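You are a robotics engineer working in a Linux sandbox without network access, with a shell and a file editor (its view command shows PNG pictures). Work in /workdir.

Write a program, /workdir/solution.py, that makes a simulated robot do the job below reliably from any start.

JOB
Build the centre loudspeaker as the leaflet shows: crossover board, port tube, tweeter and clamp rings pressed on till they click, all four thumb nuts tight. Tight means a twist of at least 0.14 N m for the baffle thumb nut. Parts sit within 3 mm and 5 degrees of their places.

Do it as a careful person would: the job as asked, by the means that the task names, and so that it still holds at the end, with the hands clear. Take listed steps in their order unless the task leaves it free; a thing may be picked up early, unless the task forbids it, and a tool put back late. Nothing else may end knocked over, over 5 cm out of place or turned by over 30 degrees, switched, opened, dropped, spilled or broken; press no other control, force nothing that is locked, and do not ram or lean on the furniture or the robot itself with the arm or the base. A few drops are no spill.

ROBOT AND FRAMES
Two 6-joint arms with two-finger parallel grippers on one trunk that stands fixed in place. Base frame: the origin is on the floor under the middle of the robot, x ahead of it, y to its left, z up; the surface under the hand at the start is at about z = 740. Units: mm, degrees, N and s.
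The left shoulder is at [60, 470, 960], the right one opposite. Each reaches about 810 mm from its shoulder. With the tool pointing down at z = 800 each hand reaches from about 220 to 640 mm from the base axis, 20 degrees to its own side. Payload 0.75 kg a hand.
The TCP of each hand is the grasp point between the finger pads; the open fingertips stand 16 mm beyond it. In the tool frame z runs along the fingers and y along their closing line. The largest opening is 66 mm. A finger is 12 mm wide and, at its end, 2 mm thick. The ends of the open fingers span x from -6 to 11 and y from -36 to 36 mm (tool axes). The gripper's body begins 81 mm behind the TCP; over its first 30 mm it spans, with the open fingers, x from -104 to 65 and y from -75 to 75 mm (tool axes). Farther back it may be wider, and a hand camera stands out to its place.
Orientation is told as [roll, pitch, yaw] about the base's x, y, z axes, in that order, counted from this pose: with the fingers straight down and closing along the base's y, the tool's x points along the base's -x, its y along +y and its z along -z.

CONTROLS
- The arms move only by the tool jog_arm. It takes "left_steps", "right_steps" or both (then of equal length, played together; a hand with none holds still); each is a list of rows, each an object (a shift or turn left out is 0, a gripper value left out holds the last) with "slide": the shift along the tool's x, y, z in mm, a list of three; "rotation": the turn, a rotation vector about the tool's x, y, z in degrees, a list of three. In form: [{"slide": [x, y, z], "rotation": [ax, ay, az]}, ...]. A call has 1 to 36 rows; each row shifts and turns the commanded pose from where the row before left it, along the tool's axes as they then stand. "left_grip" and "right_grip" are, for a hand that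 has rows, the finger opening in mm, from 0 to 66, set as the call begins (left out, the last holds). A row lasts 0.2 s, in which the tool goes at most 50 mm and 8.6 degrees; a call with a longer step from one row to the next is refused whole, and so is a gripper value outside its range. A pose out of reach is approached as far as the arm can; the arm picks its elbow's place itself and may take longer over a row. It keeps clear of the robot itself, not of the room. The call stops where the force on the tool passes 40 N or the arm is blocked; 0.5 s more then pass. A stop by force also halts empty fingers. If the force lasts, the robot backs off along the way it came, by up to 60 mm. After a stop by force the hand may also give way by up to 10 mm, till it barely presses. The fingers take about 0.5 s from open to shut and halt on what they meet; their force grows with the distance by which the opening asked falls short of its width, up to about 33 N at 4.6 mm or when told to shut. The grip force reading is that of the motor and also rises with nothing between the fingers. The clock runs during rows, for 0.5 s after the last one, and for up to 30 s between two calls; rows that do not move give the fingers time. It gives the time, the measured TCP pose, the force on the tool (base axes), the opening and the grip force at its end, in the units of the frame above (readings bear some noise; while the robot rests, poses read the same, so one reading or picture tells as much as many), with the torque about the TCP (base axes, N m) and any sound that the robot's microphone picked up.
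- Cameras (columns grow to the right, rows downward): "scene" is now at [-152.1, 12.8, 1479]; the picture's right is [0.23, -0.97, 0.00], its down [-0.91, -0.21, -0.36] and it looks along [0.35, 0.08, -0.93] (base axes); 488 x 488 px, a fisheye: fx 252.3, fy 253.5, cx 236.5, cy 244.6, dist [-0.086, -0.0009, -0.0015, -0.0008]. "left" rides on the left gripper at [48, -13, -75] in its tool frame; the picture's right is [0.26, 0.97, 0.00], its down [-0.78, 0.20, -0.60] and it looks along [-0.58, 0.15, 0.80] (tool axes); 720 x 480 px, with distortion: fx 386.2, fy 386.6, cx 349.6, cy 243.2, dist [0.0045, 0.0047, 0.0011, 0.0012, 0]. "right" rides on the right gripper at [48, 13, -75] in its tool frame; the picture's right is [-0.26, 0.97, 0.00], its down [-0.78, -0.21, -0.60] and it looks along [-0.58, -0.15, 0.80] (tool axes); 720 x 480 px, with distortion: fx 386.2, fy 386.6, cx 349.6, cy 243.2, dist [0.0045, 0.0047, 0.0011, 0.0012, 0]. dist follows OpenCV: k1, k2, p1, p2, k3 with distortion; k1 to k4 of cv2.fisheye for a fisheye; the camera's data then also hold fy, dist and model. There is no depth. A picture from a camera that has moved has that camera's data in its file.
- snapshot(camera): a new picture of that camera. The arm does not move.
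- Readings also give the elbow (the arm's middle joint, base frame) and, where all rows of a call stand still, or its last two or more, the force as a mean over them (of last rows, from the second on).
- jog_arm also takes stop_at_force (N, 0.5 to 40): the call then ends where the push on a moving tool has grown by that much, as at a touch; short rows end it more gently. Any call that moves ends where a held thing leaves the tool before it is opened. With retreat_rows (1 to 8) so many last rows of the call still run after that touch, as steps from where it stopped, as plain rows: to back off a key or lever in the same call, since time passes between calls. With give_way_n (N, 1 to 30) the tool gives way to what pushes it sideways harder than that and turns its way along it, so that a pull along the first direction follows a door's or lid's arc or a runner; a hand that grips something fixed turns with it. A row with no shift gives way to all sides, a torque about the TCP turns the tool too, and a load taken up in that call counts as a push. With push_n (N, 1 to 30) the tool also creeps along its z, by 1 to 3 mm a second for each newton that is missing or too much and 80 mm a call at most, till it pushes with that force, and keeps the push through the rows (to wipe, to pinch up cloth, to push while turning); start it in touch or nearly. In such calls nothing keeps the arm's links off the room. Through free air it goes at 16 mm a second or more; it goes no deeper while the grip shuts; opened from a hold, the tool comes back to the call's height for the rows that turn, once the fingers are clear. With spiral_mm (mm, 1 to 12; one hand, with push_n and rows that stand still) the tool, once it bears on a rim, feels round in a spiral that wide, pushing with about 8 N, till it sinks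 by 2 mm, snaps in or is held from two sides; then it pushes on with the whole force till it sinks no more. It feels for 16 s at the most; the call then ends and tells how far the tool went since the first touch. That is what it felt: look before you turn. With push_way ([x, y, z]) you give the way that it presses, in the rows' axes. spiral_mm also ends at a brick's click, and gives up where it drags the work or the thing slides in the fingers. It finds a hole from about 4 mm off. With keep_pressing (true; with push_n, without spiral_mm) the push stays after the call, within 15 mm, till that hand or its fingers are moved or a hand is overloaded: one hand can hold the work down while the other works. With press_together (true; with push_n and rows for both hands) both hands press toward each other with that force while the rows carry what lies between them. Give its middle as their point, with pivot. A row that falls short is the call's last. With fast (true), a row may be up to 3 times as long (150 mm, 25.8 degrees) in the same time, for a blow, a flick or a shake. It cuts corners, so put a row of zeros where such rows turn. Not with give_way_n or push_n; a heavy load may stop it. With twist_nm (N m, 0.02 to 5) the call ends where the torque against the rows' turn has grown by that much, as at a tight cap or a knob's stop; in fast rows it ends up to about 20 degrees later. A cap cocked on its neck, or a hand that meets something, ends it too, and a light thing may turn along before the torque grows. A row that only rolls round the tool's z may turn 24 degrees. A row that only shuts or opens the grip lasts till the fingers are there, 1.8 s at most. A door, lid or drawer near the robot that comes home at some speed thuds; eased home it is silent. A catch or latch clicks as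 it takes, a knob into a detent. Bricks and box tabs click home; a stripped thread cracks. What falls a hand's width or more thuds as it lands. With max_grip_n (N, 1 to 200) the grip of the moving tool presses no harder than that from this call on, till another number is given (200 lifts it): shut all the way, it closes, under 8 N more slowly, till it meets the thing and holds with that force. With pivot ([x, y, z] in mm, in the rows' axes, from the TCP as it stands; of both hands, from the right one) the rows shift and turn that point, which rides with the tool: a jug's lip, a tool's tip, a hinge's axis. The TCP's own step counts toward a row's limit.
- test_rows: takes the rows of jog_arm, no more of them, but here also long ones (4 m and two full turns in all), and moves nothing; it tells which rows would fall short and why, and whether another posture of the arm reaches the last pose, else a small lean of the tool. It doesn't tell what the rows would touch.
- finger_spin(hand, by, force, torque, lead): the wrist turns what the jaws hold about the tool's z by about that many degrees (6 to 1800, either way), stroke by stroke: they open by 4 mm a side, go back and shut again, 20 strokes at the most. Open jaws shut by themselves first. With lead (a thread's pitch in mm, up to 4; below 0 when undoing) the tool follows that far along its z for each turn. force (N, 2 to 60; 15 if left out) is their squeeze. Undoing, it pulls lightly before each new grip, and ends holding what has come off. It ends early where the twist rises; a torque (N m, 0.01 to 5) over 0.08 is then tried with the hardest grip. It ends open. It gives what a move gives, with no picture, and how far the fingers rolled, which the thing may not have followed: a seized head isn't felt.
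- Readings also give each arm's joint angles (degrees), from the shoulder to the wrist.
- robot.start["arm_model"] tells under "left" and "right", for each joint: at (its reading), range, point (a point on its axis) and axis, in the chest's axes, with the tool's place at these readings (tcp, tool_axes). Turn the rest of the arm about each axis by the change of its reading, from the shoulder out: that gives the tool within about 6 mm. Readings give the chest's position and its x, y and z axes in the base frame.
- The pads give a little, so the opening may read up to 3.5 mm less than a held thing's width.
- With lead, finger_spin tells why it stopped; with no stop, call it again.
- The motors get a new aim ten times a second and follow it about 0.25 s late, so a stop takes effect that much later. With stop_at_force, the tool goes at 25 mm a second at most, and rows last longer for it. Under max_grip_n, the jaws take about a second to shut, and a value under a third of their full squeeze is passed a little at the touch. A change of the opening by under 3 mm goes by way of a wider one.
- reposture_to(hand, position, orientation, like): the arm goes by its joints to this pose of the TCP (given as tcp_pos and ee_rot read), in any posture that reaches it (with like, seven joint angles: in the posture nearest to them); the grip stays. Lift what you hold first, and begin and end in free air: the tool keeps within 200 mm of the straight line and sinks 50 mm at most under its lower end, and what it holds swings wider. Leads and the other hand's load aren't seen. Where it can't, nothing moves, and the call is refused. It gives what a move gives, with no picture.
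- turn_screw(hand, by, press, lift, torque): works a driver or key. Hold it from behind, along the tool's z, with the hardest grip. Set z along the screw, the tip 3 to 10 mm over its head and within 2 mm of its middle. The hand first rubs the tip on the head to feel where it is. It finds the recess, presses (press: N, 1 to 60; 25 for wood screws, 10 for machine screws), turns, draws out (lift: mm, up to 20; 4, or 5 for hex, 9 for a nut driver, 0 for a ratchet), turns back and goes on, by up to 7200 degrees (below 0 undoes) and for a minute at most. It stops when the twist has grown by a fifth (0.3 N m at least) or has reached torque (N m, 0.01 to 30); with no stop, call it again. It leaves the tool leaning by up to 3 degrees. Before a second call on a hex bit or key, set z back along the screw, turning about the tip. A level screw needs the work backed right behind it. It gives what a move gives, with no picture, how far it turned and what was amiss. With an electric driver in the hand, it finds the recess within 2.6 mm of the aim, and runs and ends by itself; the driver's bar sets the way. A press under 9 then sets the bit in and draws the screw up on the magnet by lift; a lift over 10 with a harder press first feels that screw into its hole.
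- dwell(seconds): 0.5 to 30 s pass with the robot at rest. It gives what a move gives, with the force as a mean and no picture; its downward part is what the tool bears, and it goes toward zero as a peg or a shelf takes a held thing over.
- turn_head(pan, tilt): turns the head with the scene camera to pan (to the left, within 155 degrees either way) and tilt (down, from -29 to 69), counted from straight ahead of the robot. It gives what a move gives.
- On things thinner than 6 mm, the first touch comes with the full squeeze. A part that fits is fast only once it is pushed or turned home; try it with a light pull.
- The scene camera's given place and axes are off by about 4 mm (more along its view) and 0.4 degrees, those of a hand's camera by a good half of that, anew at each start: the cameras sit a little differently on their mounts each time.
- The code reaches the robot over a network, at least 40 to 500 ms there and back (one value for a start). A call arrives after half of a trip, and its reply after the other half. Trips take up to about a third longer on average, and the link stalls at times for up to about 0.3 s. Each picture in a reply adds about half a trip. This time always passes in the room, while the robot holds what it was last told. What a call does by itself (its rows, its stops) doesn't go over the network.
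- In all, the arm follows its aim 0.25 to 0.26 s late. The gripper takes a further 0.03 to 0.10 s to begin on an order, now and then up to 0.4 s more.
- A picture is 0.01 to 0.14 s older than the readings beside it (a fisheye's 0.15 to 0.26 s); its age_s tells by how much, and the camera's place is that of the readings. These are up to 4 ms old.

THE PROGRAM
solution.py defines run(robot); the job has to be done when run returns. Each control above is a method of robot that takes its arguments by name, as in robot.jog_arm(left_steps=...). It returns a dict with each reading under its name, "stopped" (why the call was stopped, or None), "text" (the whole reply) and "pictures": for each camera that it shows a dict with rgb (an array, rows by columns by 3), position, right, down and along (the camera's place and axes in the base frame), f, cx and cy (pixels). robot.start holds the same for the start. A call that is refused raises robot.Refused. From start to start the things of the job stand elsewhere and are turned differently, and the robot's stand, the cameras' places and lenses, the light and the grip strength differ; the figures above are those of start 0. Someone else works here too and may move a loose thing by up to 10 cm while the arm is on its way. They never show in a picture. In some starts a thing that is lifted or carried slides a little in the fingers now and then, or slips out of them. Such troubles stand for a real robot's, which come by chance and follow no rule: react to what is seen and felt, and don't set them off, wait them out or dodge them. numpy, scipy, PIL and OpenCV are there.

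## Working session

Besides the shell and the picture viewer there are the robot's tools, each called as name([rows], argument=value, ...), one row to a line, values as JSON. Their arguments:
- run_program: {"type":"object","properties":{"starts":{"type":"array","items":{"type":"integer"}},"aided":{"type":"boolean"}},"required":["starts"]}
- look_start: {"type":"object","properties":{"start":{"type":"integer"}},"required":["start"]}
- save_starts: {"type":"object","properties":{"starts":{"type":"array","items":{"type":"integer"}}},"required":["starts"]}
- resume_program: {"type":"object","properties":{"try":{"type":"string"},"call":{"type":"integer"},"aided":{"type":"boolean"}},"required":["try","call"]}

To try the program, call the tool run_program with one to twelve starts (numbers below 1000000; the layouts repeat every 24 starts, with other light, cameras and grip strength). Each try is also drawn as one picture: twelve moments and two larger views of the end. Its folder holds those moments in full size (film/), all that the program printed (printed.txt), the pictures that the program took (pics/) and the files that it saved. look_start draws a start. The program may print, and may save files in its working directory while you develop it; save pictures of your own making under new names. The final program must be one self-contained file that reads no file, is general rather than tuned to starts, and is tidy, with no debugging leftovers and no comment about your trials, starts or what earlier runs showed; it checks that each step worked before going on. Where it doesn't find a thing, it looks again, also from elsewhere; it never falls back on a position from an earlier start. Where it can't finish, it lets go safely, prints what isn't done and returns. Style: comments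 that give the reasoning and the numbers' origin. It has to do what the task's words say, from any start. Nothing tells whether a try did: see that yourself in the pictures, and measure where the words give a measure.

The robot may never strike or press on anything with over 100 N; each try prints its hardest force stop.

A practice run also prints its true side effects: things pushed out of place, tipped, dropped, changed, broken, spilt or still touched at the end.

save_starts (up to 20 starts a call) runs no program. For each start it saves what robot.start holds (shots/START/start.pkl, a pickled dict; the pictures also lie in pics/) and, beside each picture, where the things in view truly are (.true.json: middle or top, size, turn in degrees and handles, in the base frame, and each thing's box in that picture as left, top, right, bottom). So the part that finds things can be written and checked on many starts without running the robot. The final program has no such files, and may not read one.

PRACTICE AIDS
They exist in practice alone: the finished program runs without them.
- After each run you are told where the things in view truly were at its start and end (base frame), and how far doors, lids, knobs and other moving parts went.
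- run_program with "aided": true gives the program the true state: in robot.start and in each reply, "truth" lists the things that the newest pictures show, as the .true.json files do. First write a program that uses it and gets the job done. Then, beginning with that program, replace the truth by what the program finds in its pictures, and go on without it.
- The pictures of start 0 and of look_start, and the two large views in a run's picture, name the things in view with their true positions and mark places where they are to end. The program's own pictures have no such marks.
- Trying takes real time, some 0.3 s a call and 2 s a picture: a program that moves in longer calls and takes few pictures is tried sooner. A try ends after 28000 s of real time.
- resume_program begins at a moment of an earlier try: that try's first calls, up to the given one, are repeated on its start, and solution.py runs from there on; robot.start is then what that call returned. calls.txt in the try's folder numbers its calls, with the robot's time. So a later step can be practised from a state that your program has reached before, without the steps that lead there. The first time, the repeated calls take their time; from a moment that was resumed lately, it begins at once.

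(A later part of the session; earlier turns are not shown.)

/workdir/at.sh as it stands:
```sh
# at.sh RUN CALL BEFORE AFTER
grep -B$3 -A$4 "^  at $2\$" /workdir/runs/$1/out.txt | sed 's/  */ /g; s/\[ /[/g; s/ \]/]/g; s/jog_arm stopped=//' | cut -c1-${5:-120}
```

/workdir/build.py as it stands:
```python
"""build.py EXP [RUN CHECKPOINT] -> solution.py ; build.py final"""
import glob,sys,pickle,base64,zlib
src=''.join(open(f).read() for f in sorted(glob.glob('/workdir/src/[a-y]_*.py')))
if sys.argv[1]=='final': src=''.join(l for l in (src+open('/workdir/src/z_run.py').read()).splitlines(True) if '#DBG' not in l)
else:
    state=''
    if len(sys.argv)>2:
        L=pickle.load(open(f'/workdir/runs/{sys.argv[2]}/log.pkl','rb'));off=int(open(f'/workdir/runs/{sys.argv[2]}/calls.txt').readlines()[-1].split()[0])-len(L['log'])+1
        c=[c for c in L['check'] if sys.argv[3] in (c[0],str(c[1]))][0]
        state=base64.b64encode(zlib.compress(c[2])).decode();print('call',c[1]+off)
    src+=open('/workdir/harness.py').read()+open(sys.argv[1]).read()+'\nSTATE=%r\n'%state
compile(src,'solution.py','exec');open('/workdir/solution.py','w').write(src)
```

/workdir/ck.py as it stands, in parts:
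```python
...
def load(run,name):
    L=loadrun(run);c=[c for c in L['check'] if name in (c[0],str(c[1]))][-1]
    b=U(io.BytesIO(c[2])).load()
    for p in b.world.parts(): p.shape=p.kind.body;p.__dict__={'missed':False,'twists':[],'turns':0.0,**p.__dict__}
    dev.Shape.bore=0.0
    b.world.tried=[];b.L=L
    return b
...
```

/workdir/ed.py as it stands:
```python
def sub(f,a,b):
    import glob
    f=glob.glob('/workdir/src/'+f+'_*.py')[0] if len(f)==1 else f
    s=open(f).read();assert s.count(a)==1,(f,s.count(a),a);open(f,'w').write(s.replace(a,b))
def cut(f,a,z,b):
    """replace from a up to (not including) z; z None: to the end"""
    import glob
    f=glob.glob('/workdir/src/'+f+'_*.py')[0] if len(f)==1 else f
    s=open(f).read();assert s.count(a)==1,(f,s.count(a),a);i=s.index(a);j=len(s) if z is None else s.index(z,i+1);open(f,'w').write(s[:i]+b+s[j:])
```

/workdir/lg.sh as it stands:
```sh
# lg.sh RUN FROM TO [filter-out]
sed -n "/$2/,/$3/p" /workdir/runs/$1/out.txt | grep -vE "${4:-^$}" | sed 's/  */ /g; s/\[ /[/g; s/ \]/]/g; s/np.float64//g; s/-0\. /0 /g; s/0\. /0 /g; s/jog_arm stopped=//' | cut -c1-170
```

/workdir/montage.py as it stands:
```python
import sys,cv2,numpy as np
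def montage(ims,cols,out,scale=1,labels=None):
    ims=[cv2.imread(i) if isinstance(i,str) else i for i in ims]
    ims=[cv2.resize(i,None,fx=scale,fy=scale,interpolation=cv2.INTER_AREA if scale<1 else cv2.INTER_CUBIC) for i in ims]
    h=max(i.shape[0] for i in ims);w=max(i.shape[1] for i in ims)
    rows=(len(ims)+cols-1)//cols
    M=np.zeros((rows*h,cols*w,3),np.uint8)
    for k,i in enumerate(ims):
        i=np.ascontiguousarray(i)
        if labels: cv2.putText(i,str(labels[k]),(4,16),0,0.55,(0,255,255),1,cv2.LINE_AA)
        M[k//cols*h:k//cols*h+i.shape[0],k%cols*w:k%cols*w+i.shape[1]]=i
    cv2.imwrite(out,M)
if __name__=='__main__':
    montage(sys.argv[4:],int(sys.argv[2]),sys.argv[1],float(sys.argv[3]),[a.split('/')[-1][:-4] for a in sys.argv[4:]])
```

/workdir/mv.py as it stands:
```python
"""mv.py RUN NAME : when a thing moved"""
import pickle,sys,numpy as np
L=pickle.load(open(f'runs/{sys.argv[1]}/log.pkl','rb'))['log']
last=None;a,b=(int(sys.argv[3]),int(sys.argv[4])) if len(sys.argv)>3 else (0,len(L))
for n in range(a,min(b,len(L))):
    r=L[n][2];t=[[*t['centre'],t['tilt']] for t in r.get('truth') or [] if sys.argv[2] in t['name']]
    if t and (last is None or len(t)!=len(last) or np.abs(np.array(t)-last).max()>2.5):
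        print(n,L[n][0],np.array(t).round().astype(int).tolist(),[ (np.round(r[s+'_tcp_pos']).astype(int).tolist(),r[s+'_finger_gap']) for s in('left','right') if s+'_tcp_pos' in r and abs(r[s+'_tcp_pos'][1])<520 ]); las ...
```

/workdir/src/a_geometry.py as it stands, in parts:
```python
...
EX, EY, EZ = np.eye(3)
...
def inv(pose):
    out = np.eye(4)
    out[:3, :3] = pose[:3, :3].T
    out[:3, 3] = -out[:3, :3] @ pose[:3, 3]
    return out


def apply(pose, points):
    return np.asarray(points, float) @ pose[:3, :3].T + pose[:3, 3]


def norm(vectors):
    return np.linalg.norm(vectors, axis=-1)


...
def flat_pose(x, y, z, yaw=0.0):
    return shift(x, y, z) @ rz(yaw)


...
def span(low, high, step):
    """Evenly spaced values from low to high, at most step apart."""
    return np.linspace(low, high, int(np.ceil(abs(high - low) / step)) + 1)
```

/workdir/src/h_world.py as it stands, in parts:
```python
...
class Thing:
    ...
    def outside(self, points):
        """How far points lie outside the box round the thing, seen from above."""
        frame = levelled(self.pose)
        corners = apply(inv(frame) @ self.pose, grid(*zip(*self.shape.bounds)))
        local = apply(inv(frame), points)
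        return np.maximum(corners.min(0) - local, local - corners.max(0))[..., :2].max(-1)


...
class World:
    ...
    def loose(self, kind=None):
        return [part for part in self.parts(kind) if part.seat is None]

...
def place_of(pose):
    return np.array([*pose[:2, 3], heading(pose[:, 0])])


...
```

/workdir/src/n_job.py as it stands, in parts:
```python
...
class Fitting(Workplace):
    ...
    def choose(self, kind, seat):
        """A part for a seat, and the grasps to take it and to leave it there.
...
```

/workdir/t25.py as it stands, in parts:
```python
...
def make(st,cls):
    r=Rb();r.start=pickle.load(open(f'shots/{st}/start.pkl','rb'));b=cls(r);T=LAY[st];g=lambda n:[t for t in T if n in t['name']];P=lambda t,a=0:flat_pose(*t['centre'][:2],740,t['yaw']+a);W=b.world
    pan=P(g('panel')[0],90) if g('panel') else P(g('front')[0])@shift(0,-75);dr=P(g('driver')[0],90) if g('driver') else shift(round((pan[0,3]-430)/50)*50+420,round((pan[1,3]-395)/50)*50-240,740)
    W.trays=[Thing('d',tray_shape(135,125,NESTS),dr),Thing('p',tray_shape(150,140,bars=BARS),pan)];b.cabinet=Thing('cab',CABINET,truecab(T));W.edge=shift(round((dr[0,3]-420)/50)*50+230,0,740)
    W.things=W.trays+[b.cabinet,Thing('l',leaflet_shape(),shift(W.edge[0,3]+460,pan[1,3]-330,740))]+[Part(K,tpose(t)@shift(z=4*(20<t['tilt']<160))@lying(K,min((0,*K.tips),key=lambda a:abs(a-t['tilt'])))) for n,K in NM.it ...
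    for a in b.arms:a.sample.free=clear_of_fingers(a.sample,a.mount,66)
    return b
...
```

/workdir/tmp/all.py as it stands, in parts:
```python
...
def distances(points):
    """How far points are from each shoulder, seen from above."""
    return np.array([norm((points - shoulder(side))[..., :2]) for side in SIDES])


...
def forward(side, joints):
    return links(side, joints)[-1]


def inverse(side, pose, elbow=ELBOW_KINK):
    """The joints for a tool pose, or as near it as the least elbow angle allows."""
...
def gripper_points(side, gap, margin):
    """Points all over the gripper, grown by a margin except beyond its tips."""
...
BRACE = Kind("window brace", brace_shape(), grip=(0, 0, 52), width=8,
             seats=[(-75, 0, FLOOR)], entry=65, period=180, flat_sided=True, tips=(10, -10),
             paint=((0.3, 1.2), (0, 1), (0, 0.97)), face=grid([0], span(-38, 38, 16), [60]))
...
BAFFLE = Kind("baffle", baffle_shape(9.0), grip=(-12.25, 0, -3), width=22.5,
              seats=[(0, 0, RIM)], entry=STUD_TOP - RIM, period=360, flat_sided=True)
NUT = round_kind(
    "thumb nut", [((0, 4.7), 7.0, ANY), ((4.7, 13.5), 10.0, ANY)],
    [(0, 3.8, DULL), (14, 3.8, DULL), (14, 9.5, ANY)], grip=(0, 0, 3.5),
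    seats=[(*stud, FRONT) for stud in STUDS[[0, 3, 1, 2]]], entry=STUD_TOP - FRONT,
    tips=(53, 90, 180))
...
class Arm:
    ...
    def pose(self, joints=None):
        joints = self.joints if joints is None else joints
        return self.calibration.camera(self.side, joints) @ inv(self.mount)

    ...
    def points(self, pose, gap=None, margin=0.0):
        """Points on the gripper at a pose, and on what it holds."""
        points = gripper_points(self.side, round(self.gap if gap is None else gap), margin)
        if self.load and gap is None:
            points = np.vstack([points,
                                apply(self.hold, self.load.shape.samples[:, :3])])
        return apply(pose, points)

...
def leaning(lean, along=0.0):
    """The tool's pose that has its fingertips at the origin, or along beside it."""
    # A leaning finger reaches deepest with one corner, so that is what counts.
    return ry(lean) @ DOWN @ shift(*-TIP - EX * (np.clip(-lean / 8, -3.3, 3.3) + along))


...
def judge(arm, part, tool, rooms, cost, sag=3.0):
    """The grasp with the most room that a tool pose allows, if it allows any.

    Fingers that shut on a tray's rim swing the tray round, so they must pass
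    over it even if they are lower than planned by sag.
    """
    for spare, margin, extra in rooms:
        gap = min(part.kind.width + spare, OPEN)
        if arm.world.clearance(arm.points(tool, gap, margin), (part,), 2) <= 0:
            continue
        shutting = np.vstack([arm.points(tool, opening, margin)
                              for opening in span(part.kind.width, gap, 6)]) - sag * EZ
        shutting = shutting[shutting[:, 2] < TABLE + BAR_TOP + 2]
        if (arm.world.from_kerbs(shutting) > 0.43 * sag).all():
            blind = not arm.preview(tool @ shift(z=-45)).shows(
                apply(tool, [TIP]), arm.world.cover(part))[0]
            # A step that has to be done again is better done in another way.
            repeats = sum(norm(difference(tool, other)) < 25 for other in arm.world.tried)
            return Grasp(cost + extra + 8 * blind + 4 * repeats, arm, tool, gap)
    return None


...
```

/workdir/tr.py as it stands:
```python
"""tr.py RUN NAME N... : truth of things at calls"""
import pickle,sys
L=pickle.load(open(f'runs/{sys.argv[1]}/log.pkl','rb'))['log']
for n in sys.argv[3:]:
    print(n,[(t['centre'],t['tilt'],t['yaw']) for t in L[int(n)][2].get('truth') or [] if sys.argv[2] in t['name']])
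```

```bash
cd /workdir && cat src/c_kinematics.py src/e_gripper.py; cat > t76.py <<'E'
import pickle,sys,glob,numpy as np
for f in sorted(glob.glob('runs/02[3-8]_*/log.pkl')):
    L=pickle.load(open(f,'rb'))['log']
    prev=None;ev={}
    for n,(name,a,r) in enumerate(x[:3] for x in L):
        if not isinstance(r,dict): continue
        T=r.get('truth')
        if not T: continue
        if 'left_tcp_pos' in r: tcp=np.array([r['left_tcp_pos'],r['right_tcp_pos']]);gap=[r['left_finger_gap'],r['right_finger_gap']]
        cur={};cnt={}
        for t in T:
            k=cnt[t['name']]=cnt.get(t['name'],0)+1;cur[t['name'],k]=np.array(t['centre']) if 'centre' in t else None
        if prev and cnt==pc:
            for k,c in cur.items():
                if c is None: continue
                p=prev[k];d=np.linalg.norm(tcp-c,axis=1);i=d.argmin()
                if np.linalg.norm(c-p)>4 and abs(c[2]-p[2])<2 and gap[i]>64 and d[i]>45 and c[2]<790:
                    if k in ev and n-ev[k][3]<4: ev[k][2]=c;ev[k][3]=n
                    elif k not in ev: ev[k]=[n,p,c,n]
        prev=cur;pc=cnt
    sh=np.array([[60,470],[60,-470]])
    for k,(n,p,c,m) in ev.items():
        if np.linalg.norm(c-p)>25: print(f[5:-8],k[0][:14],n,p[:2].astype(int),(c-p)[:2].astype(int),int(np.linalg.norm(c-p)),'reach',int(np.linalg.norm(sh-p[:2],axis=1).min()),int(np.linalg.norm(sh-c[:2],axis=1).min()))
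E
time python3 t76.py
```

```text
# ----------------------------------------------------------------------------
# The arm's joints. The link lengths are those of robot.start["arm_model"].
# ----------------------------------------------------------------------------

SIDES = {"left": 1, "right": -1}
UPPER_ARM = float(np.hypot(300.0, 59.5))
ELBOW_KINK = float(np.degrees(np.arctan2(59.5, 300.0)))
FOREARM = 300.0
HAND = 199.8
DOWN = np.diag([-1.0, 1.0, -1.0, 1.0])  # the tool at roll, pitch and yaw 0


def shoulder(side):
    return np.array([60.0, 470.0 * SIDES[side], 960.0])


def distances(points):
    """How far points are from each shoulder, seen from above."""
    return np.array([norm((points - shoulder(side))[..., :2]) for side in SIDES])


def joint_axes(side):
    roll = -SIDES[side] * EZ
    return np.array([roll, EY, EY, roll, EY, roll])


def links(side, joints, errors=None):
    """The frames of the six joints and the tool; errors displace the joints."""
    offsets = (shoulder(side), (0, 0, 0), (59.5, 0, 300.0), (0, 0, 0),
               (0, 0, FOREARM), (0, 0, 0))
    frames, frame = [], np.eye(4)
    for n, axis in enumerate(joint_axes(side)):
        frame = frame @ shift(*offsets[n])
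        if errors is not None:
            frame = frame @ motion(errors[n])
        frames.append(frame)
        frame = frame @ rot(axis * joints[n])
    return frames + [frame @ shift(z=HAND)]


def forward(side, joints):
    return links(side, joints)[-1]


def inverse(side, pose, elbow=ELBOW_KINK):
    """The joints for a tool pose, or as near it as the least elbow angle allows."""
    wrist = pose[:3, 3] - HAND * pose[:3, 2] - shoulder(side)
    bend = np.arccos(np.clip((wrist @ wrist - UPPER_ARM ** 2 - FOREARM ** 2)
                             / (2 * UPPER_ARM * FOREARM),
                             -1, np.cos(np.radians(elbow - ELBOW_KINK))))
    lean = np.arctan2(norm(wrist[:2]), wrist[2]) - np.arctan2(
        FOREARM * np.sin(bend), UPPER_ARM + FOREARM * np.cos(bend))
    bend, lean, sign = np.degrees(bend), np.degrees(lean), -SIDES[side]
    rest = inv(rz(heading(wrist)) @ ry(lean + bend)) @ pose
    return np.array([sign * heading(wrist), lean - ELBOW_KINK, bend + ELBOW_KINK,
                     sign * heading(rest[:, 2]), tilt_of(rest),
                     sign * heading((-rest[2, 0], rest[2, 1]))])


def jacobian(side, joints):
    """The tool's step, as moved() takes it, for a degree of each joint."""
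    *frames, tool = links(side, joints)
    frames = np.array(frames)
    axes = np.einsum("nab,nb->na", frames[:, :3, :3], joint_axes(side))
    arms = tool[:3, 3] - frames[:, :3, 3]
    return np.vstack([np.radians(np.cross(axes, arms)).T, axes.T])


def read_pose(side, reply):
    pose = shift(*reply[side + "_tcp_pos"])
    pose[:3, :3] = Rotation.from_euler("xyz", reply[side + "_ee_rot"],
                                       degrees=True).as_matrix()
    return pose @ DOWN


# ----------------------------------------------------------------------------
# The gripper, in the tool's frame. A finger's y counts from its pad; the
# figures are triangulated from its outline in the hand cameras.
# ----------------------------------------------------------------------------

OPEN = 66.0
EMPTY = 3.0  # the 8 mm brace is the thinnest part, and the pads give by 3.5 mm
TIP = np.array([3.8, 0.0, 15.7])  # the middle of the fingers' 10 mm wide ends
# The four long edges of a finger's blade, each from its tip to its root:
# inside far from the camera, inside near it, outside near and outside far.
BLADE = np.array([[(-1.3, 0.0, 15.7), (-23.1, 6.0, -45.0)],
                  [(8.9, 0.0, 15.7), (19.5, 6.0, -45.0)],
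                  [(8.6, 2.1, 15.7), (20.7, 28.7, -45.0)],
                  [(-1.3, 2.1, 15.7), (-23.1, 28.7, -45.0)]])
KNUCKLE = np.array([(16.6 + 11.4 * np.cos(angle), y, 11.4 * np.sin(angle) - 50.9)
                    for angle in np.radians(range(-60, 150, 10)) for y in (6.5, 25.2)]
                   + [(x, y, -68.0) for x in (-20.0, 22.0) for y in (6.5, 25.2)])


def on_fingers(points, gap):
    """Points of one finger, placed on each of the two."""
    return [(points + EY * gap / 2) * (1, sign, 1) for sign in (-1, 1)]


def finger_shape(gap):
    """The edges that outline the open fingers, as a hand camera sees them."""
    shape = Shape(1.0)
    for sign, blade in zip((-1, 1), on_fingers(BLADE, gap)):
        for edge, outward in ((0, -sign * EY), (2, EX + sign * EY)):
            shape.line(blade[edge, 0], blade[edge].mean(0), outward, DARK)
        shape.line(blade[0, 0], blade[1, 0], -sign * EY, DARK, 0.4)
    return shape


def clear_of_fingers(view, mount, gap):
    """The pixels that the fingers leave free, less a margin for blur."""
    hidden = np.zeros(view.free.shape, np.uint8)
    for solid in on_fingers(BLADE.reshape(-1, 3), gap) + on_fingers(KNUCKLE, gap):
        corners = view.pixels(apply(inv(mount), solid)).round().astype(np.int32)
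        cv2.fillConvexPoly(hidden, cv2.convexHull(corners), 1)
    return cv2.dilate(hidden, np.ones((9, 9), np.uint8)) == 0


@functools.lru_cache(maxsize=None)
def gripper_points(side, gap, margin):
    """Points all over the gripper, grown by a margin except beyond its tips."""
    rings = BLADE[:, 0] + np.linspace(0, 1, 12)[:, None, None] ** 1.4 * (
        BLADE[:, 1] - BLADE[:, 0])
    finger = np.vstack([(rings + part * (np.roll(rings, 1, 1) - rings)).reshape(-1, 3)
                        for part in (0, 1 / 3, 2 / 3)] + [KNUCKLE[::5]])
    points = on_fingers(finger, gap)
    eye = -13 * SIDES[side]
    # The slide rail, the hand camera, the bracket opposite it, and the wrist.
    for xs, ys, zs, step in (((-25, 25), (-75, 75), (-110, -70), 13),
                             ((25, 66), (eye - 11, eye + 11), (-92, -66), 12),
                             ((-104, -30), (-25, 25), (-150, -92), 20),
                             ((-35, 35), (-40, 40), (-230, -110), 35)):
        box = grid(*(span(*ends, step) for ends in (xs, ys, zs)))
        points.append(box[((box == box[0]) | (box == box[-1])).any(1)])
    points = np.vstack(points)
    return points + margin * (unit(points * (1, 1, 0)) + EZ * (points[:, 2:] < -40))


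023_start0 baffle thumb n 74 [ 698 -331] [-326  -39] 328 reach 652 327
023_start0 baffle thumb n 74 [ 547 -146] [-120 -148] 190 reach 584 407
023_start0 orange plug 79 [ 400 -521] [40  0] 40 reach 343 383
023_start12 yellow plug 45 [ 488 -621] [-40   0] 40 reach 453 416
023_start12 orange plug 78 [ 300 -621] [40  0] 40 reach 283 318
023_start12 baffle thumb n 87 [ 279 -483] [316 281] 422 reach 219 598
023_start12 green plug 101 [ 636 -621] [-40   0] 40 reach 595 556
023_start12 baffle thumb n 254 [552  54] [  43 -256] 259 reach 644 598
023_start12 green plug 980 [ 636 -621] [-40   0] 40 reach 595 556
023_start18 baffle thumb n 78 [ 469 -474] [148 332] 363 reach 409 646
023_start18 baffle thumb n 115 [ 617 -401] [-172  181] 249 reach 561 459
023_start18 crossover boar 181 [627  72] [-11 -25] 27 reach 692 698
023_start18 orange plug 1022 [ 440 -621] [-40   0] 40 reach 408 372
023_start18 orange plug 1022 [ 400 -621] [40  0] 40 reach 372 408
023_start18 blue plug 1025 [ 662 -621] [-40   0] 40 reach 620 581
023_start2 baffle thumb n 38 [ 316 -346] [ 3 45] 45 reach 284 309
023_start2 blue plug 43 [ 572 -621] [40  0] 40 reach 533 572
023_start2 green plug 75 [ 646 -621] [40  0] 40 reach 605 643
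023_start2 green plug 75 [ 686 -621] [-40   0] 40 reach 643 605
023_start2 red plug 87 [ 424 -621] [40  0] 40 reach 394 431
023_start2 red plug 87 [ 464 -621] [-40   0] 40 reach 431 394
023_start20 baffle thumb n 81 [ 638 -263] [-373  160] 405 reach 613 420
023_start20 baffle thumb n 103 [ 575 -301] [  2 -54] 54 reach 542 529
023_start20 yellow plug 110 [ 448 -621] [40  0] 40 reach 416 453
023_start20 orange plug 124 [ 340 -621] [-40   0] 40 reach 318 283
023_start20 yellow plug 196 [ 488 -621] [-40   0] 40 reach 453 416
023_start4 baffle thumb n 25 [361  75] [289 100] 305 reach 496 659
023_start4 baffle thumb n 25 [ 644 -133] [-283  208] 351 reach 674 496
023_start6 baffle thumb n 84 [613 -11] [-199   76] 213 reach 718 537
023_start6 red plug 89 [ 464 -571] [-40   0] 40 reach 416 377
023_start6 red plug 89 [ 424 -571] [40  0] 40 reach 377 416
023_start6 baffle thumb n 448 [613 -11] [  44 -494] 495 reach 718 598
023_start8 woofer 73 [ 664 -214] [27  4] 27 reach 656 682
024_start1 baffle thumb n 193 [ 641 -168] [-54 221] 227 reach 654 672
024_start1 baffle thumb n 489 [ 375 -161] [ 45 -62] 76 reach 441 436
024_start12 red plug 78 [ 374 -621] [40  0] 40 reach 348 384
024_start12 baffle thumb n 87 [ 279 -483] [316 281] 422 reach 219 598
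024_start12 woofer 121 [295  37] [-22 -51] 55 reach 492 503
024_start12 baffle thumb n 290 [ 279 -483] [273 537] 602 reach 219 644
024_start14 orange plug 178 [ 340 -671] [-40   0] 40 reach 344 313
024_start3 baffle thumb n 136 [ 590 -259] [-74  49] 88 reach 570 524
024_start5 baffle thumb n 158 [ 636 -242] [-287 -155] 326 reach 619 298
024_start8 baffle thumb n 301 [ 454 -288] [-128  129] 181 reach 434 409
025_start14 baffle thumb n 338 [ 293 -191] [ 329 -156] 364 reach 363 575
025_start26 green plug 75 [ 646 -621] [40  0] 40 reach 605 643
025_start26 green plug 75 [ 686 -621] [-40   0] 40 reach 643 605
025_start26 red plug 87 [ 424 -621] [40  0] 40 reach 394 431
025_start26 red plug 87 [ 464 -621] [-40   0] 40 reach 431 394
025_start28 blue plug 85 [ 612 -471] [-40   0] 40 reach 552 512
025_start28 baffle thumb n 92 [361  75] [ -68 -208] 218 reach 496 409
025_start30 baffle thumb n 136 [ 457 -427] [-43 492] 493 reach 399 537
025_start31 blue plug 76 [ 572 -471] [40  0] 40 reach 512 552
025_start33 baffle thumb n 33 [312 -15] [ 45 -96] 106 reach 520 465
025_start34 blue plug 55 [ 612 -571] [-40   0] 40 reach 561 521
025_start34 baffle thumb n 88 [ 642 -389] [-170  -10] 170 reach 587 418
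025_start34 woofer 1446 [489 112] [13 25] 28 reach 558 553
025_start34 red plug 1484 [ 424 -571] [40  0] 40 reach 377 416
025_start35 baffle thumb n 21 [306 -26] [260   1] 260 reach 507 673
025_start35 baffle thumb n 72 [566 -25] [-260   -1] 260 reach 673 507
025_start39 baffle thumb n 7 [315  94] [ 242 -133] 276 reach 454 657
025_start43 red plug 78 [ 424 -471] [40  0] 40 reach 364 404
025_start43 red plug 78 [ 464 -471] [-40   0] 40 reach 404 364
025_start43 baffle thumb n 179 [ 283 -193] [ 45 202] 206 reach 355 533
025_start43 tweeter 1069 [699 -84] [36 -7] 36 reach 746 774
027_start24 red plug 81 [ 474 -521] [40  0] 40 reach 417 456
027_start24 red plug 81 [ 514 -521] [-40   0] 40 reach 456 417
027_start24 orange plug 81 [ 400 -521] [40  0] 40 reach 343 383
027_start24 orange plug 81 [ 440 -521] [-40   0] 40 reach 383 343
027_start24 blue plug 1031 [ 622 -521] [40  0] 40 reach 564 604
027_start24 blue plug 1031 [ 662 -521] [-40   0] 40 reach 604 564
027_start25 orange plug 1213 [ 350 -571] [40  0] 40 reach 307 345
027_start30 baffle thumb n 92 [ 619 -429] [-162    2] 162 reach 560 399
027_start30 baffle thumb n 136 [ 457 -427] [-43 492] 493 reach 399 537
027_start31 blue plug 76 [ 572 -471] [40  0] 40 reach 512 552
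027_start31 baffle thumb n 773 [ 392 -310] [-100  209] 231 reach 368 435
027_start32 woofer 70 [342 105] [-29  70] 75 reach 461 388
027_start32 baffle thumb n 112 [528 -85] [-221  123] 252 reach 606 497
027_start32 orange plug 1345 [ 340 -571] [-40   0] 40 reach 297 260
027_start32 orange plug 1345 [ 300 -571] [40  0] 40 reach 260 297
027_start36 woofer 70 [295  37] [-22 -60] 63 reach 492 495
027_start46 baffle thumb n 141 [ 475 -219] [119 -66] 136 reach 485 565
027_start46 baffle thumb n 160 [ 374 -301] [220  16] 220 reach 356 565
027_start46 orange plug 1264 [ 390 -621] [-40   0] 40 reach 362 326
027_start59 baffle thumb n 21 [306 -26] [260   1] 260 reach 507 673
027_start59 orange plug 779 [ 300 -521] [40  0] 40 reach 245 284
027_start59 orange plug 779 [ 340 -521] [-40   0] 40 reach 284 245
028_start48 red plug 1222 [ 474 -521] [40  0] 40 reach 417 456
028_start48 red plug 1222 [ 514 -521] [-40   0] 40 reach 456 417
028_start49 baffle thumb n 193 [ 641 -168] [-54 221] 227 reach 654 672
028_start49 orange plug 1163 [ 350 -571] [40  0] 40 reach 307 345
028_start50 red plug 91 [ 464 -621] [-40   0] 40 reach 431 394
028_start50 red plug 91 [ 424 -621] [40  0] 40 reach 394 431
028_start50 baffle thumb n 96 [ 447 -461] [-128  160] 204 reach 387 309
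028_start51 red plug 72 [ 464 -621] [-40   0] 40 reach 431 394
028_start51 baffle thumb n 769 [ 516 -209] [ 74 -50] 89 reach 525 570
028_start51 yellow plug 1321 [ 498 -621] [40  0] 40 reach 463 501
028_start52 baffle thumb n 24 [ 644 -133] [-283  208] 351 reach 674 496
028_start52 blue plug 85 [ 612 -471] [-40   0] 40 reach 552 512
028_start53 baffle thumb n 41 [368  65] [ 284 -397] 488 reach 508 607
028_start53 baffle thumb n 41 [ 349 -396] [ 19 461] 461 reach 298 508
028_start53 baffle thumb n 41 [ 636 -242] [-287 -154] 325 reach 619 298
028_start53 orange plug 52 [ 390 -571] [-40   0] 40 reach 345 307
028_start54 baffle thumb n 136 [ 619 -430] [-205  495] 535 reach 560 537
028_start55 blue plug 77 [ 572 -471] [40  0] 40 reach 512 552
028_start55 blue plug 77 [ 612 -471] [-40   0] 40 reach 552 512
028_start55 baffle thumb n 83 [399  53] [-13  93] 93 reach 537 459
028_start55 baffle thumb n 83 [386 146] [   6 -456] 456 reach 459 368
028_start55 baffle thumb n 83 [ 392 -310] [-100  209] 231 reach 368 435
028_start56 baffle thumb n 63 [528 -85] [-221  123] 252 reach 606 497
028_start56 yellow plug 96 [ 448 -571] [40  0] 40 reach 400 439
028_start56 yellow plug 96 [ 488 -571] [-40   0] 40 reach 439 400
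028_start56 orange plug 102 [ 340 -571] [-40   0] 40 reach 297 260
028_start56 red plug 1287 [ 374 -571] [40  0] 40 reach 329 368
028_start57 baffle thumb n 61 [ 357 -111] [-45  96] 106 reach 465 520
028_start57 baffle thumb n 80 [ 672 -166] [-315   55] 319 reach 683 465
028_start57 orange plug 1362 [ 390 -621] [-40   0] 40 reach 362 326
028_start58 blue plug 52 [ 612 -571] [-40   0] 40 reach 561 521
028_start58 baffle thumb n 87 [ 642 -389] [-170  -10] 170 reach 587 418
028_start58 orange plug 155 [ 390 -571] [-40   0] 40 reach 345 307
028_start58 baffle thumb n 182 [ 378 -249] [ 11 -73] 73 reach 387 360
real	0m14.935s
user	0m12.655s
sys	0m1.156s
```

```bash
cd /workdir && python3 mv.py 028_start51 "driver tray" 0 1010; python3 tr.py 028_start51 nut 0 990; python3 show.py 028_start51 3 0.6 985 988 995
```

```text
24 snapshot [[470, -290, 746, 0]] []
993 jog_arm [[464, -289, 746, 0]] [([590, -253, 762], 20.0)]
994 jog_arm [[464, -289, 762, 6]] [([589, -253, 792], 20.0)]
996 jog_arm [[468, -273, 746, 0]] [([306, -72, 874], 18.4)]
0 [([590.0, -259.0, 753.0], 0, 5.0), ([516.0, -210.0, 753.0], 0, 1.0), ([419.0, -34.0, 747.0], 0, -130.0), ([416.0, -101.0, 747.0], 0, 170.0)]
990 [([590.0, -259.0, 753.0], 0, 5.0), ([475.0, 142.0, 831.0], 0, 75.0), ([379.0, -108.0, 831.0], 0, -161.0)]
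3
```

View /workdir/tmp/m.png

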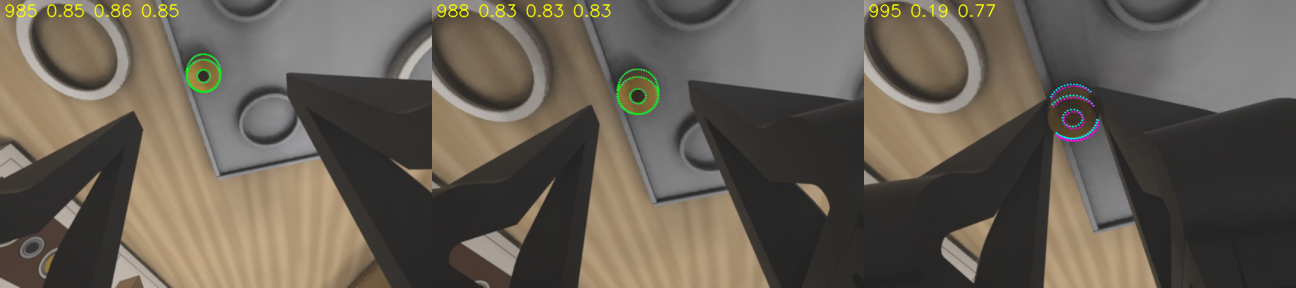

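```bash
cd /workdir && cat ck.py dev.py | head -70; cat > t77.py <<'E'
from dev import *
import ck
job=ck.load('028_start51','nut3')
tray=job.world.trays[0];print('tray',place_of(tray.pose).round(1))
nut=job.world.loose(NUT)[0];print('nut',nut.pose[:3,3].round(1),'in tray',apply(inv(tray.pose),nut.pose[:3,3]).round(1))
part,take,leave=job.choose(NUT,NUT.seats[3])
print(take.cost,take.gap,(inv(tray.pose)@take.tool).round(2))
E
OMP_NUM_THREADS=1 python3 t77.py
```

```text
"""load(run, checkpoint) -> job with the current sources"""
import dev,io,pickle,numpy as np
from replay import loadrun
class U(pickle.Unpickler):
    def persistent_load(s,k): return None if k=='ROBOT' else np.zeros((480,720,3),np.uint8) if k=='_BLANK' else getattr(dev,k)
def load(run,name):
    L=loadrun(run);c=[c for c in L['check'] if name in (c[0],str(c[1]))][-1]
    b=U(io.BytesIO(c[2])).load()
    for p in b.world.parts(): p.shape=p.kind.body;p.__dict__={'missed':False,'twists':[],'turns':0.0,**p.__dict__}
    dev.Shape.bore=0.0
    b.world.tried=[];b.L=L
    return b
def view(b,n):
    k=[l for l in b.L['looks'] if l['n']==n][0];p=b.L['log'][n][2]['pictures'][k['side']]
    v=dev.View({**p,'rgb':dev.cv2.imread(p['file'])[:,:,::-1]},k['camera']);v.free=dev.clear_of_fingers(v,k['mount'],k['gap'])
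    v.wood=[a for a in b.arms if a.side==k['side']][0].sample.wood;v.tool=k['camera']@dev.inv(k['mount']);v.truth=b.L['log'][n][2].get('truth');v.side=k['side']
    return v
import glob,pickle,sys,time,json
_src=''.join(open(f).read() for f in sorted(glob.glob('/workdir/src/[a-y]_*.py')))
N=lambda:0
open('/workdir/tmp/all.py','w').write(_src)
exec(compile(_src,'/workdir/tmp/all.py','exec'))
np.set_printoptions(suppress=True,linewidth=200,precision=2)
from montage import montage
def loadlog(run,tag=None):
    L=pickle.load(open(f'/workdir/runs/{run}/log.pkl','rb'))
    return [(i,r) for i,r in enumerate(L) if 'tag' in r and (tag is None or r['tag'] in tag.split(','))]
def darkmask(v):
    d=(v.smooth.max(2)<75).astype(np.uint8)
    d=cv2.morphologyEx(d,cv2.MORPH_OPEN,np.ones((7,7)))
    n,lab,st,_=cv2.connectedComponentsWithStats(d)
    m=np.isin(lab,[i for i in range(1,n) if st[i,4]>15000])
    v.free=cv2.dilate(m.astype(np.uint8),np.ones((11,11)))==0
def draw(v,items,img=None,k=1):
    img=cv2.resize(v.rgb[:,:,::-1],None,fx=k,fy=k,interpolation=cv2.INTER_CUBIC) if img is None else img
    for n,(shape,pose) in enumerate(items):
        rows=v.visible(shape,pose)
        px=v.project(apply(pose,rows[:,:3]))
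        for p in px[v.sees(px)]: cv2.circle(img,tuple((((p+.5)*k-.5)*16).astype(int).tolist()),14,[(255,255,0),(255,0,255),(0,255,0),(0,0,255)][n%4],-1,cv2.LINE_AA,4)
    return img
def truecab(T):
    t=[t for t in T if 'cabinet' in t['name']][0]
    return flat_pose(*t['centre'][:2],740,t['yaw'])@shift(6,0,0)
def bundle(make,dims,views,poses,free=None,rounds=(4,3,2,2),spread=(20,20,20,10,10,10),each=None):
    """fit the dims of a shape and its pose in each view"""
    free=free or list(dims); dims=dict(dims); poses=list(poses); pri=list(poses)
    for reach in rounds:
        sh=make(**dims); alt=[make(**{**dims,k:dims[k]+0.001}) for k in free]
        H=np.eye(len(free))*0.05;b=np.zeros(len(free));sq=[]
        for i,v in enumerate(views):
            poses[i]=v.fit(sh,poses[i],spread,reaches=(reach,reach),prior=pri[i]).pose;P=poses[i]
            eye=apply(inv(P),v.camera[:3,3])
            def allrows(s):
                h=s.hides; s.hides=lambda p,e:np.zeros(len(p),bool); r=s.edges(eye); s.hides=h; return r
            rows=allrows(sh); keep=~sh.hides(rows[:,:3],eye)
            px,n=v.outline(rows,P); keep&=v.sees(px)
            if keep.sum()<20: continue
            off,w=v.match(px[keep],n[keep],rows[keep,9:12],reach); sq+=list(off[w>.2]); w=w/(1+(off/(0.4*reach))**2)
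            A=[]
            for a in alt:
                r2=allrows(a)
                A.append(((v.project(apply(P,r2[:,:3]))-px)*n).sum(1)[keep]/0.001 if len(r2)==len(rows) else np.zeros(keep.sum()))
            A=np.array(A).T
            B=np.array([((v.project(apply(moved(P,e*0.01),rows[:,:3]))-px)*n).sum(1)[keep]/0.01 for e in np.eye(6)]).T
            Bi=np.linalg.inv(B.T@(B*w[:,None])+np.diag(1/np.square(spread)));AB=A.T@(B*w[:,None])
            H+=A.T@(A*w[:,None])-AB@Bi@AB.T;b+=A.T@(w*off)-AB@Bi@(B.T@(w*off)+difference(pri[i],P)/np.square(spread))
        d=np.linalg.solve(H,b)
        for k,x in zip(free,d): dims[k]+=float(x)
    print(' '.join('%s=%.2f(%.2f)'%(k,dims[k],s) for k,s in zip(free,np.sqrt(np.diag(np.linalg.inv(H))))),'median px %.2f'%np.median(np.abs(sq)))
    return dims,poses
tray [ 467.5 -287.7    0.1]
nut [ 592.1 -254.4  746. ] in tray [124.6  33.    6. ]
3.839117256994815 42.0 [[ -0.    -1.    -0.   124.65]
 [ -1.     0.     0.    36.81]
 [ -0.     0.    -1.    25.19]
 [  0.     0.     0.     1.  ]]
```

```bash
cd /workdir && python3 - <<'E'
from ed import *
sub('j','''        shutting = np.vstack([arm.points(tool, opening, margin)
                              for opening in span(part.kind.width, gap, 6)]) - sag * EZ
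''','''        # The margin moves the pads outward too, so they are shut by that much more.
        openings = span(max(part.kind.width - 2 * margin - 2, 0), gap, 6)
        shutting = np.vstack([arm.points(tool, each, margin) for each in openings]) - sag * EZ
''')
E
OMP_NUM_THREADS=1 python3 t77.py; sed -n 1,40p t38.py | cut -c1-260; python3 -c "
import pickle;s=pickle.load(open('shots/0/start.pkl','rb'));print([j['range'] for j in s['arm_model']['right']['joints']] if 'joints' in s['arm_model']['right'] else s['arm_model']['right'])"
```

```text
tray [ 467.5 -287.7    0.1]
nut [ 592.1 -254.4  746. ] in tray [124.6  33.    6. ]
5.609734674662032 33.0 [[  0.94  -0.     0.34 118.05]
 [ -0.    -1.    -0.    33.03]
 [  0.34  -0.    -0.94  23.8 ]
 [  0.     0.     0.     1.  ]]
"""dry planning on all layouts"""
import sys,dev,builtins,time
from dev import *
from t25 import make
G=Job.__init__.__globals__;G['N']=lambda:0
class Dry(Job):
    def pick(s,part,g): s.ev.append('%s%d'%(g.arm.side[0],round(180-tilt_of(g.tool))))
    def carry(s,part,ways):
        for take,pose,gap in ways:
            s.ev.append('[%s %s%d%s]'%(part.name.split()[-1],take.arm.side[0],round(180-tilt_of(take.tool)),'' if part.upright else ' %d>%d'%(tilt_of(part.pose),round(tilt_of(pose)))));part.pose=pose;return True
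        return False
    def slide(s,path): a,t,n=s.wall_grasp(path);s.cabinet.pose=pose_of(path[n-1]);s.ev.append('slide')
    def measure_cabinet(s): pass
    def recheck(s,p): pass
    def watch(s,*a): pass
    def find_again(s,p): s.ev.append('RAKE')
    def use(s,a): return a
def go(st):
    b=make(st,Dry);b.ev=[];b.world.cabinet=b.cabinet;t0=time.time()
    for a in b.arms: a.travel=a.glide=a.creep=lambda *x,**k:None
    try: b.draw_near()
    except Trouble as e: b.ev.append('!!'+str(e))
    b.ev.append('s%.0f'%b.strain(place_of(b.cabinet.pose)[None])[0])
    for K in KINDS:
        for seat in K.seats[:len(b.world.parts(K))]:
            try: part,take,leave=b.choose(K,seat)
            except Stuck as e: b.ev.append('!!!%s %s'%(e,[p.middle.round()[:2].tolist() for p in b.world.loose(K)]));continue
            aim=inv(b.cabinet.pose)@leave.tool@inv(take.tool)@part.pose
            b.ev.append(K.name.split()[-1][:3]+('/%d'%round(tilt_of(aim)) if K is PAD else '')+':%s%d'%(take.arm.side[0],round(180-tilt_of(take.tool))));part.seat=seat;part.pose=b.cabinet.pose@seat
    return '%d %s %.0fs'%(st,' '.join(e for e in b.ev[b.ev.index('slide')+1 if 'slide' in b.ev else 0:] if ':' not in e),time.time()-t0)
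if __name__=='__main__':
    G['print']=lambda *a,**k:None
    from multiprocessing import Pool
    for l in Pool(2).imap(go,[int(a) for a in sys.argv[1:]] or range(24)): builtins.print(l,flush=True)
{'at': [50.78, 10.87, 0.0, 80.05, 0.11, 89.76, 50.62], 'range': [[-175.0, 175.0], [-104.0, 70.0], [0.0, 0.0], [2.0, 178.0], [-175.0, 175.0], [-105.0, 126.0], [-175.0, 175.0]], 'point': [[60.0, -470.0, -48.1], [60.0, -470.0, 0.0], [60.0, -470.0, 0.0], [132.8, -380.9, 283.4], [259.2, -226.0, 280.2], [322.4, -148.5, 278.6], [321.5, -149.3, 173.8]], 'axis': [[0.0, 0.0, 1.0], [-0.7747, 0.6324, 0.0], [0.0, 0.0, 0.0], [-0.7747, 0.6324, 0.0], [0.6323, 0.7746, -0.0161], [-0.7747, 0.6324, 0.0019], [-0.0089, -0.008, -0.9999]], 'slides': [False, False, False, False, False, False, False], 'tcp': [320.7, -150.1, 78.8], 'tool_axes': [[-1.0, -0.0019, 0.0081], [-0.0019, 1.0, -0.008], [-0.0081, -0.008, -0.9999]]}
```

```bash
cd /workdir && cat > t78.py <<'E'
from dev import *
from t25 import make
import collections
rng=np.random.default_rng(0);D=collections.defaultdict(list);S=collections.defaultdict(list)
for st in range(24):
    b=make(st,Job);b.world.cabinet=b.cabinet
    for p in b.world.loose():
        if p.kind in (BAFFLE,BRACE): continue
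        S[p.name].append(distances(p.middle).min())
        a=rng.uniform(0,2*np.pi,200);r=rng.uniform(25,100,200)
        q=p.middle+np.c_[r*np.cos(a),r*np.sin(a),0*r]
        ok=np.all([t.outside(q)>p.kind.width/2 for t in b.world.things if t is not p and t not in b.world.trays],0)
        D[p.name]+=list(rng.choice(distances(q[ok]).min(0),100))
for k,d in D.items():
    d=np.array(d);print('%-16s'%k,'start max %d'%max(S[k]),[round(100*(d>x).mean(),1) for x in (740,750,760,770,780,790,800,820)])
d=np.concatenate(list(D.values()));print([round(100*(d>x).mean(),1) for x in (740,750,760,770,780,790,800,820)])
# reach of the fingertips by lean, at heights
for z in (746,760,776):
  out=[]
  for lean in (40,50,55,60,65,70,75):
    row=[]
    for el in (36,12):
        best=0
        for r in range(680,860):
            tool=flat_pose(60+r,-470,z,180)@leaning(lean) if 0 else flat_pose(60+r,-470,z,0)@leaning(-lean)
            j=inverse('right',tool)
            if j[1]<=69.5 and j[2]>=el and norm(forward('right',j)[:3,3]-tool[:3,3])<.5: best=r
        row.append(best)
    low=[round(apply(flat_pose(0,0,z,0)@leaning(s*lean),gripper_points('right',60,0))[:,2].min()-740) for s in (1,-1)]
    out.append((lean,row,low))
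  print(z,out)
E
OMP_NUM_THREADS=1 python3 t78.py | sed 's/np.float64//g'
```

```text
crossover board  start max 715 [(4.3), (2.8), (2.3), (1.2), (0.8), (0.5), (0.2), (0.0)]
felt pad         start max 645 [(0.0), (0.0), (0.0), (0.0), (0.0), (0.0), (0.0), (0.0)]
thumb nut        start max 718 [(1.0), (0.6), (0.3), (0.1), (0.1), (0.0), (0.0), (0.0)]
tweeter          start max 718 [(2.4), (1.7), (1.1), (0.8), (0.6), (0.4), (0.3), (0.0)]
port tube        start max 669 [(1.0), (0.2), (0.1), (0.0), (0.0), (0.0), (0.0), (0.0)]
woofer           start max 709 [(3.8), (2.4), (1.2), (0.8), (0.4), (0.1), (0.1), (0.0)]
clamp ring       start max 716 [(2.0), (1.4), (0.9), (0.6), (0.4), (0.2), (0.0), (0.0)]
[(1.8), (1.2), (0.7), (0.4), (0.2), (0.1), (0.1), (0.0)]
746 [(40, [719, 719], [5, 5]), (50, [737, 737], [-5, 5]), (55, [742, 742], [-18, 5]), (60, [745, 745], [-31, -4]), (65, [744, 744], [-43, -13]), (70, [739, 739], [-55, -21]), (75, [731, 731], [-67, -30])]
760 [(40, [724, 724], [19, 19]), (50, [743, 743], [9, 19]), (55, [749, 749], [-4, 19]), (60, [752, 752], [-17, 10]), (65, [752, 752], [-29, 1]), (70, [749, 749], [-41, -7]), (75, [742, 742], [-53, -16])]
776 [(40, [724, 728], [35, 35]), (50, [748, 748], [25, 35]), (55, [755, 755], [12, 35]), (60, [760, 760], [-1, 26]), (65, [761, 761], [-13, 17]), (70, [759, 759], [-25, 9]), (75, [754, 754], [-37, 0])]
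```

```bash
cd /workdir && sh at.sh 028_start55 414 6 3; echo; sh at.sh 028_start55 701 6 6; echo; sh at.sh 028_start60 330 6 2; echo;  sh at.sh 028_start60 1205 8 8; python3 mv.py 028_start50 pad 340 352;  python3 mv.py 028_start54 pad 305 318; for d in runs/028_*; do echo -n "$(grep -c '^  over' $d/out.txt) "; done
```

```text
 cab 0.72 63 [-0.1 -0.3 0. -0.]
 over 4 [0.7 0.1 15.6 -0.2 -0.2 -0.]
 lower 4.0 [4. 5.4 9.2 1.2 -0.8 -0.] [5. -5. 15.] 411
 hold 0.19 0.86 85 gap 18.5 [3.5 0.3 -0.7 0.2 29.9 -0.4] 414
 cab 0.74 62 [0.2 0.1 0.1 0.]
Trying again: the thumb nut has turned too far in the fingers.
 at 414
 hold 0.73 0.73 73 gap 18.5 416
 watch 0.79 103 [-0.6 -0.1 -0.2 0.] 423
 watch 0.86 112 [0.3 0.2 0.2 0.] 426

== checkpoint nut2 call 690 real 1434
STEP thumb nut 690
 watch 0.93 121 [-0.2 1.6 -4.1 -0.2] 692
 watch 0.72 94 [0.3 0.6 0.1 -0.] 695
 pick thumb nut left lean 6 gap 42.0 miss [2.9 -8.2 -2.3] 699
Trying again: the fingers did not get the thumb nut.
 at 701
carry thumb nut [293. -94. 743.] 7 -> [440. 81. 740.] 0 701
 watch 0.95 123 [1.3 -2.5 2.7 0.] 703
 watch 0.92 129 [-0.1 0.2 0.4 -0.] 706
 pick thumb nut left lean 19 gap 42.0 miss [0.9 -0.1 1.2] 710
 hold 0.77 0.83 77 gap 19.0 [0.3 -0.1 -0.2 0.1 -0.6 -0.1] 713
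 hold 0.88 0.88 82 gap 19.0 715

 over 4 [0.5 -0.4 72.4 -0. -0.2 0.]
 lower 58 [1.2 0.6 61.1 0.2 -0.4 0.] [0. 1. 7.] 326
 lower 52 [1.4 1.2 59. 0.3 -0.6 0.1] [-0. 0. 9.] 327
 hold 0.37 0.96 92 gap 38.8 [-2.5 -0.1 -1.2 0.5 -7.3 -0.5] 330
 cab 0.70 80 [0.2 -0.3 0.3 -0.]
Trying again: the felt pad has turned too far in the fingers.
 at 330
 hold 1.00 1.00 96 gap 38.8 333
carry felt pad [420. 57. 751.] 0 -> [420. -62. 740.] 0 338

 seen 1.00 75 [-0.1 -0.2 0.3 -0.1 0.1 0.] 1194
 TRUE tube [([-104.0, -0.4, 66.0], [39.0, 93.0], 0, 32)]
== checkpoint tube1 call 1194 real 2284
STEP woofer 1194
 watch 0.87 259 [-0.5 -1.5 0.5 -0.] 1196
 watch 0.83 253 [-0.4 -0.1 -0.3 0.] 1199
 pick woofer left lean 0 gap 66.0 miss [0.8 -1.1 0.2] 1203
Trying again: the woofer slipped out of the fingers.
 at 1205
 close woofer [297. 331. 767.] 0.72 [(0.78, 0)] 1215
 watch 0.87 262 [0.1 0.4 0. -0.] 1217
 watch 0.83 255 [-0.1 -0.3 -0. -0.] 1220
 pick woofer left lean 0 gap 66.0 miss [0.2 0.6 -0.3] 1224
 hold 0.79 0.79 224 gap 52.8 [-0.2 0.5 -0.1 -0.5 -0.1 0.] 1227
 hold 0.77 0.77 217 gap 52.6 [0.1 -0. 0.2 0. 0. -0.] 1229
 cab 0.86 133 [0.5 -0.3 -0.3 0.]
 hold 0.76 0.76 215 gap 52.6 1231
340 jog_arm [[471, -1, 758, 1], [362, 41, 760, 0]] [([469, -7, 772], 39.0)]
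341 jog_arm [[471, -1, 752, 1], [362, 41, 760, 0]] [([469, -7, 766], 39.0)]
343 jog_arm [[472, -4, 751, 0], [362, 41, 760, 0]] [([470, -9, 763], 49.1)]
347 snapshot [[480, -2, 751, 0], [362, 41, 760, 0]] []
348 jog_arm [[552, 13, 751, 0], [362, 41, 760, 0]] [([468, -24, 821], 53.1)]
305 jog_arm [[577, 338, 757, 0], [343, 43, 760, 0]] [([344, 36, 796], 22.1)]
314 jog_arm [[548, 365, 757, 0], [343, 43, 760, 0]] [([577, 343, 833], 62.1)]
18 26 21 16 27 19 16 20 18 18 17 25 
```

```bash
cd /workdir && (OMP_NUM_THREADS=1 python3 t38.py > tmp/t38.out 2>&1 &) ; cat expF.py; cat expG.py | head -30; python3 build.py expF.py 028_start51 nut3
```

```text
def body(robot):
    job=restore()
    if not job: job=Job(robot);prepare(job)
    elif not job.world.fitted() and job.strain(place_of(job.cabinet.pose)[None])[0]>20: persist(job,job.draw_near)
    build(job,[(k,s) for k in KINDS for s in k.seats][len(job.world.fitted()):]);print('DONE');job.use(None)
FORCED=2
def body(robot):
    job=restore()
    if not job: job=Job(robot);prepare(job)
    elif not job.world.fitted() and job.strain(place_of(job.cabinet.pose)[None])[0]>20: persist(job,job.draw_near)
    build(job,[(k,s) for k in KINDS for s in k.seats][len(job.world.fitted()):]);print('DONE');job.use(None)
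call 982
```

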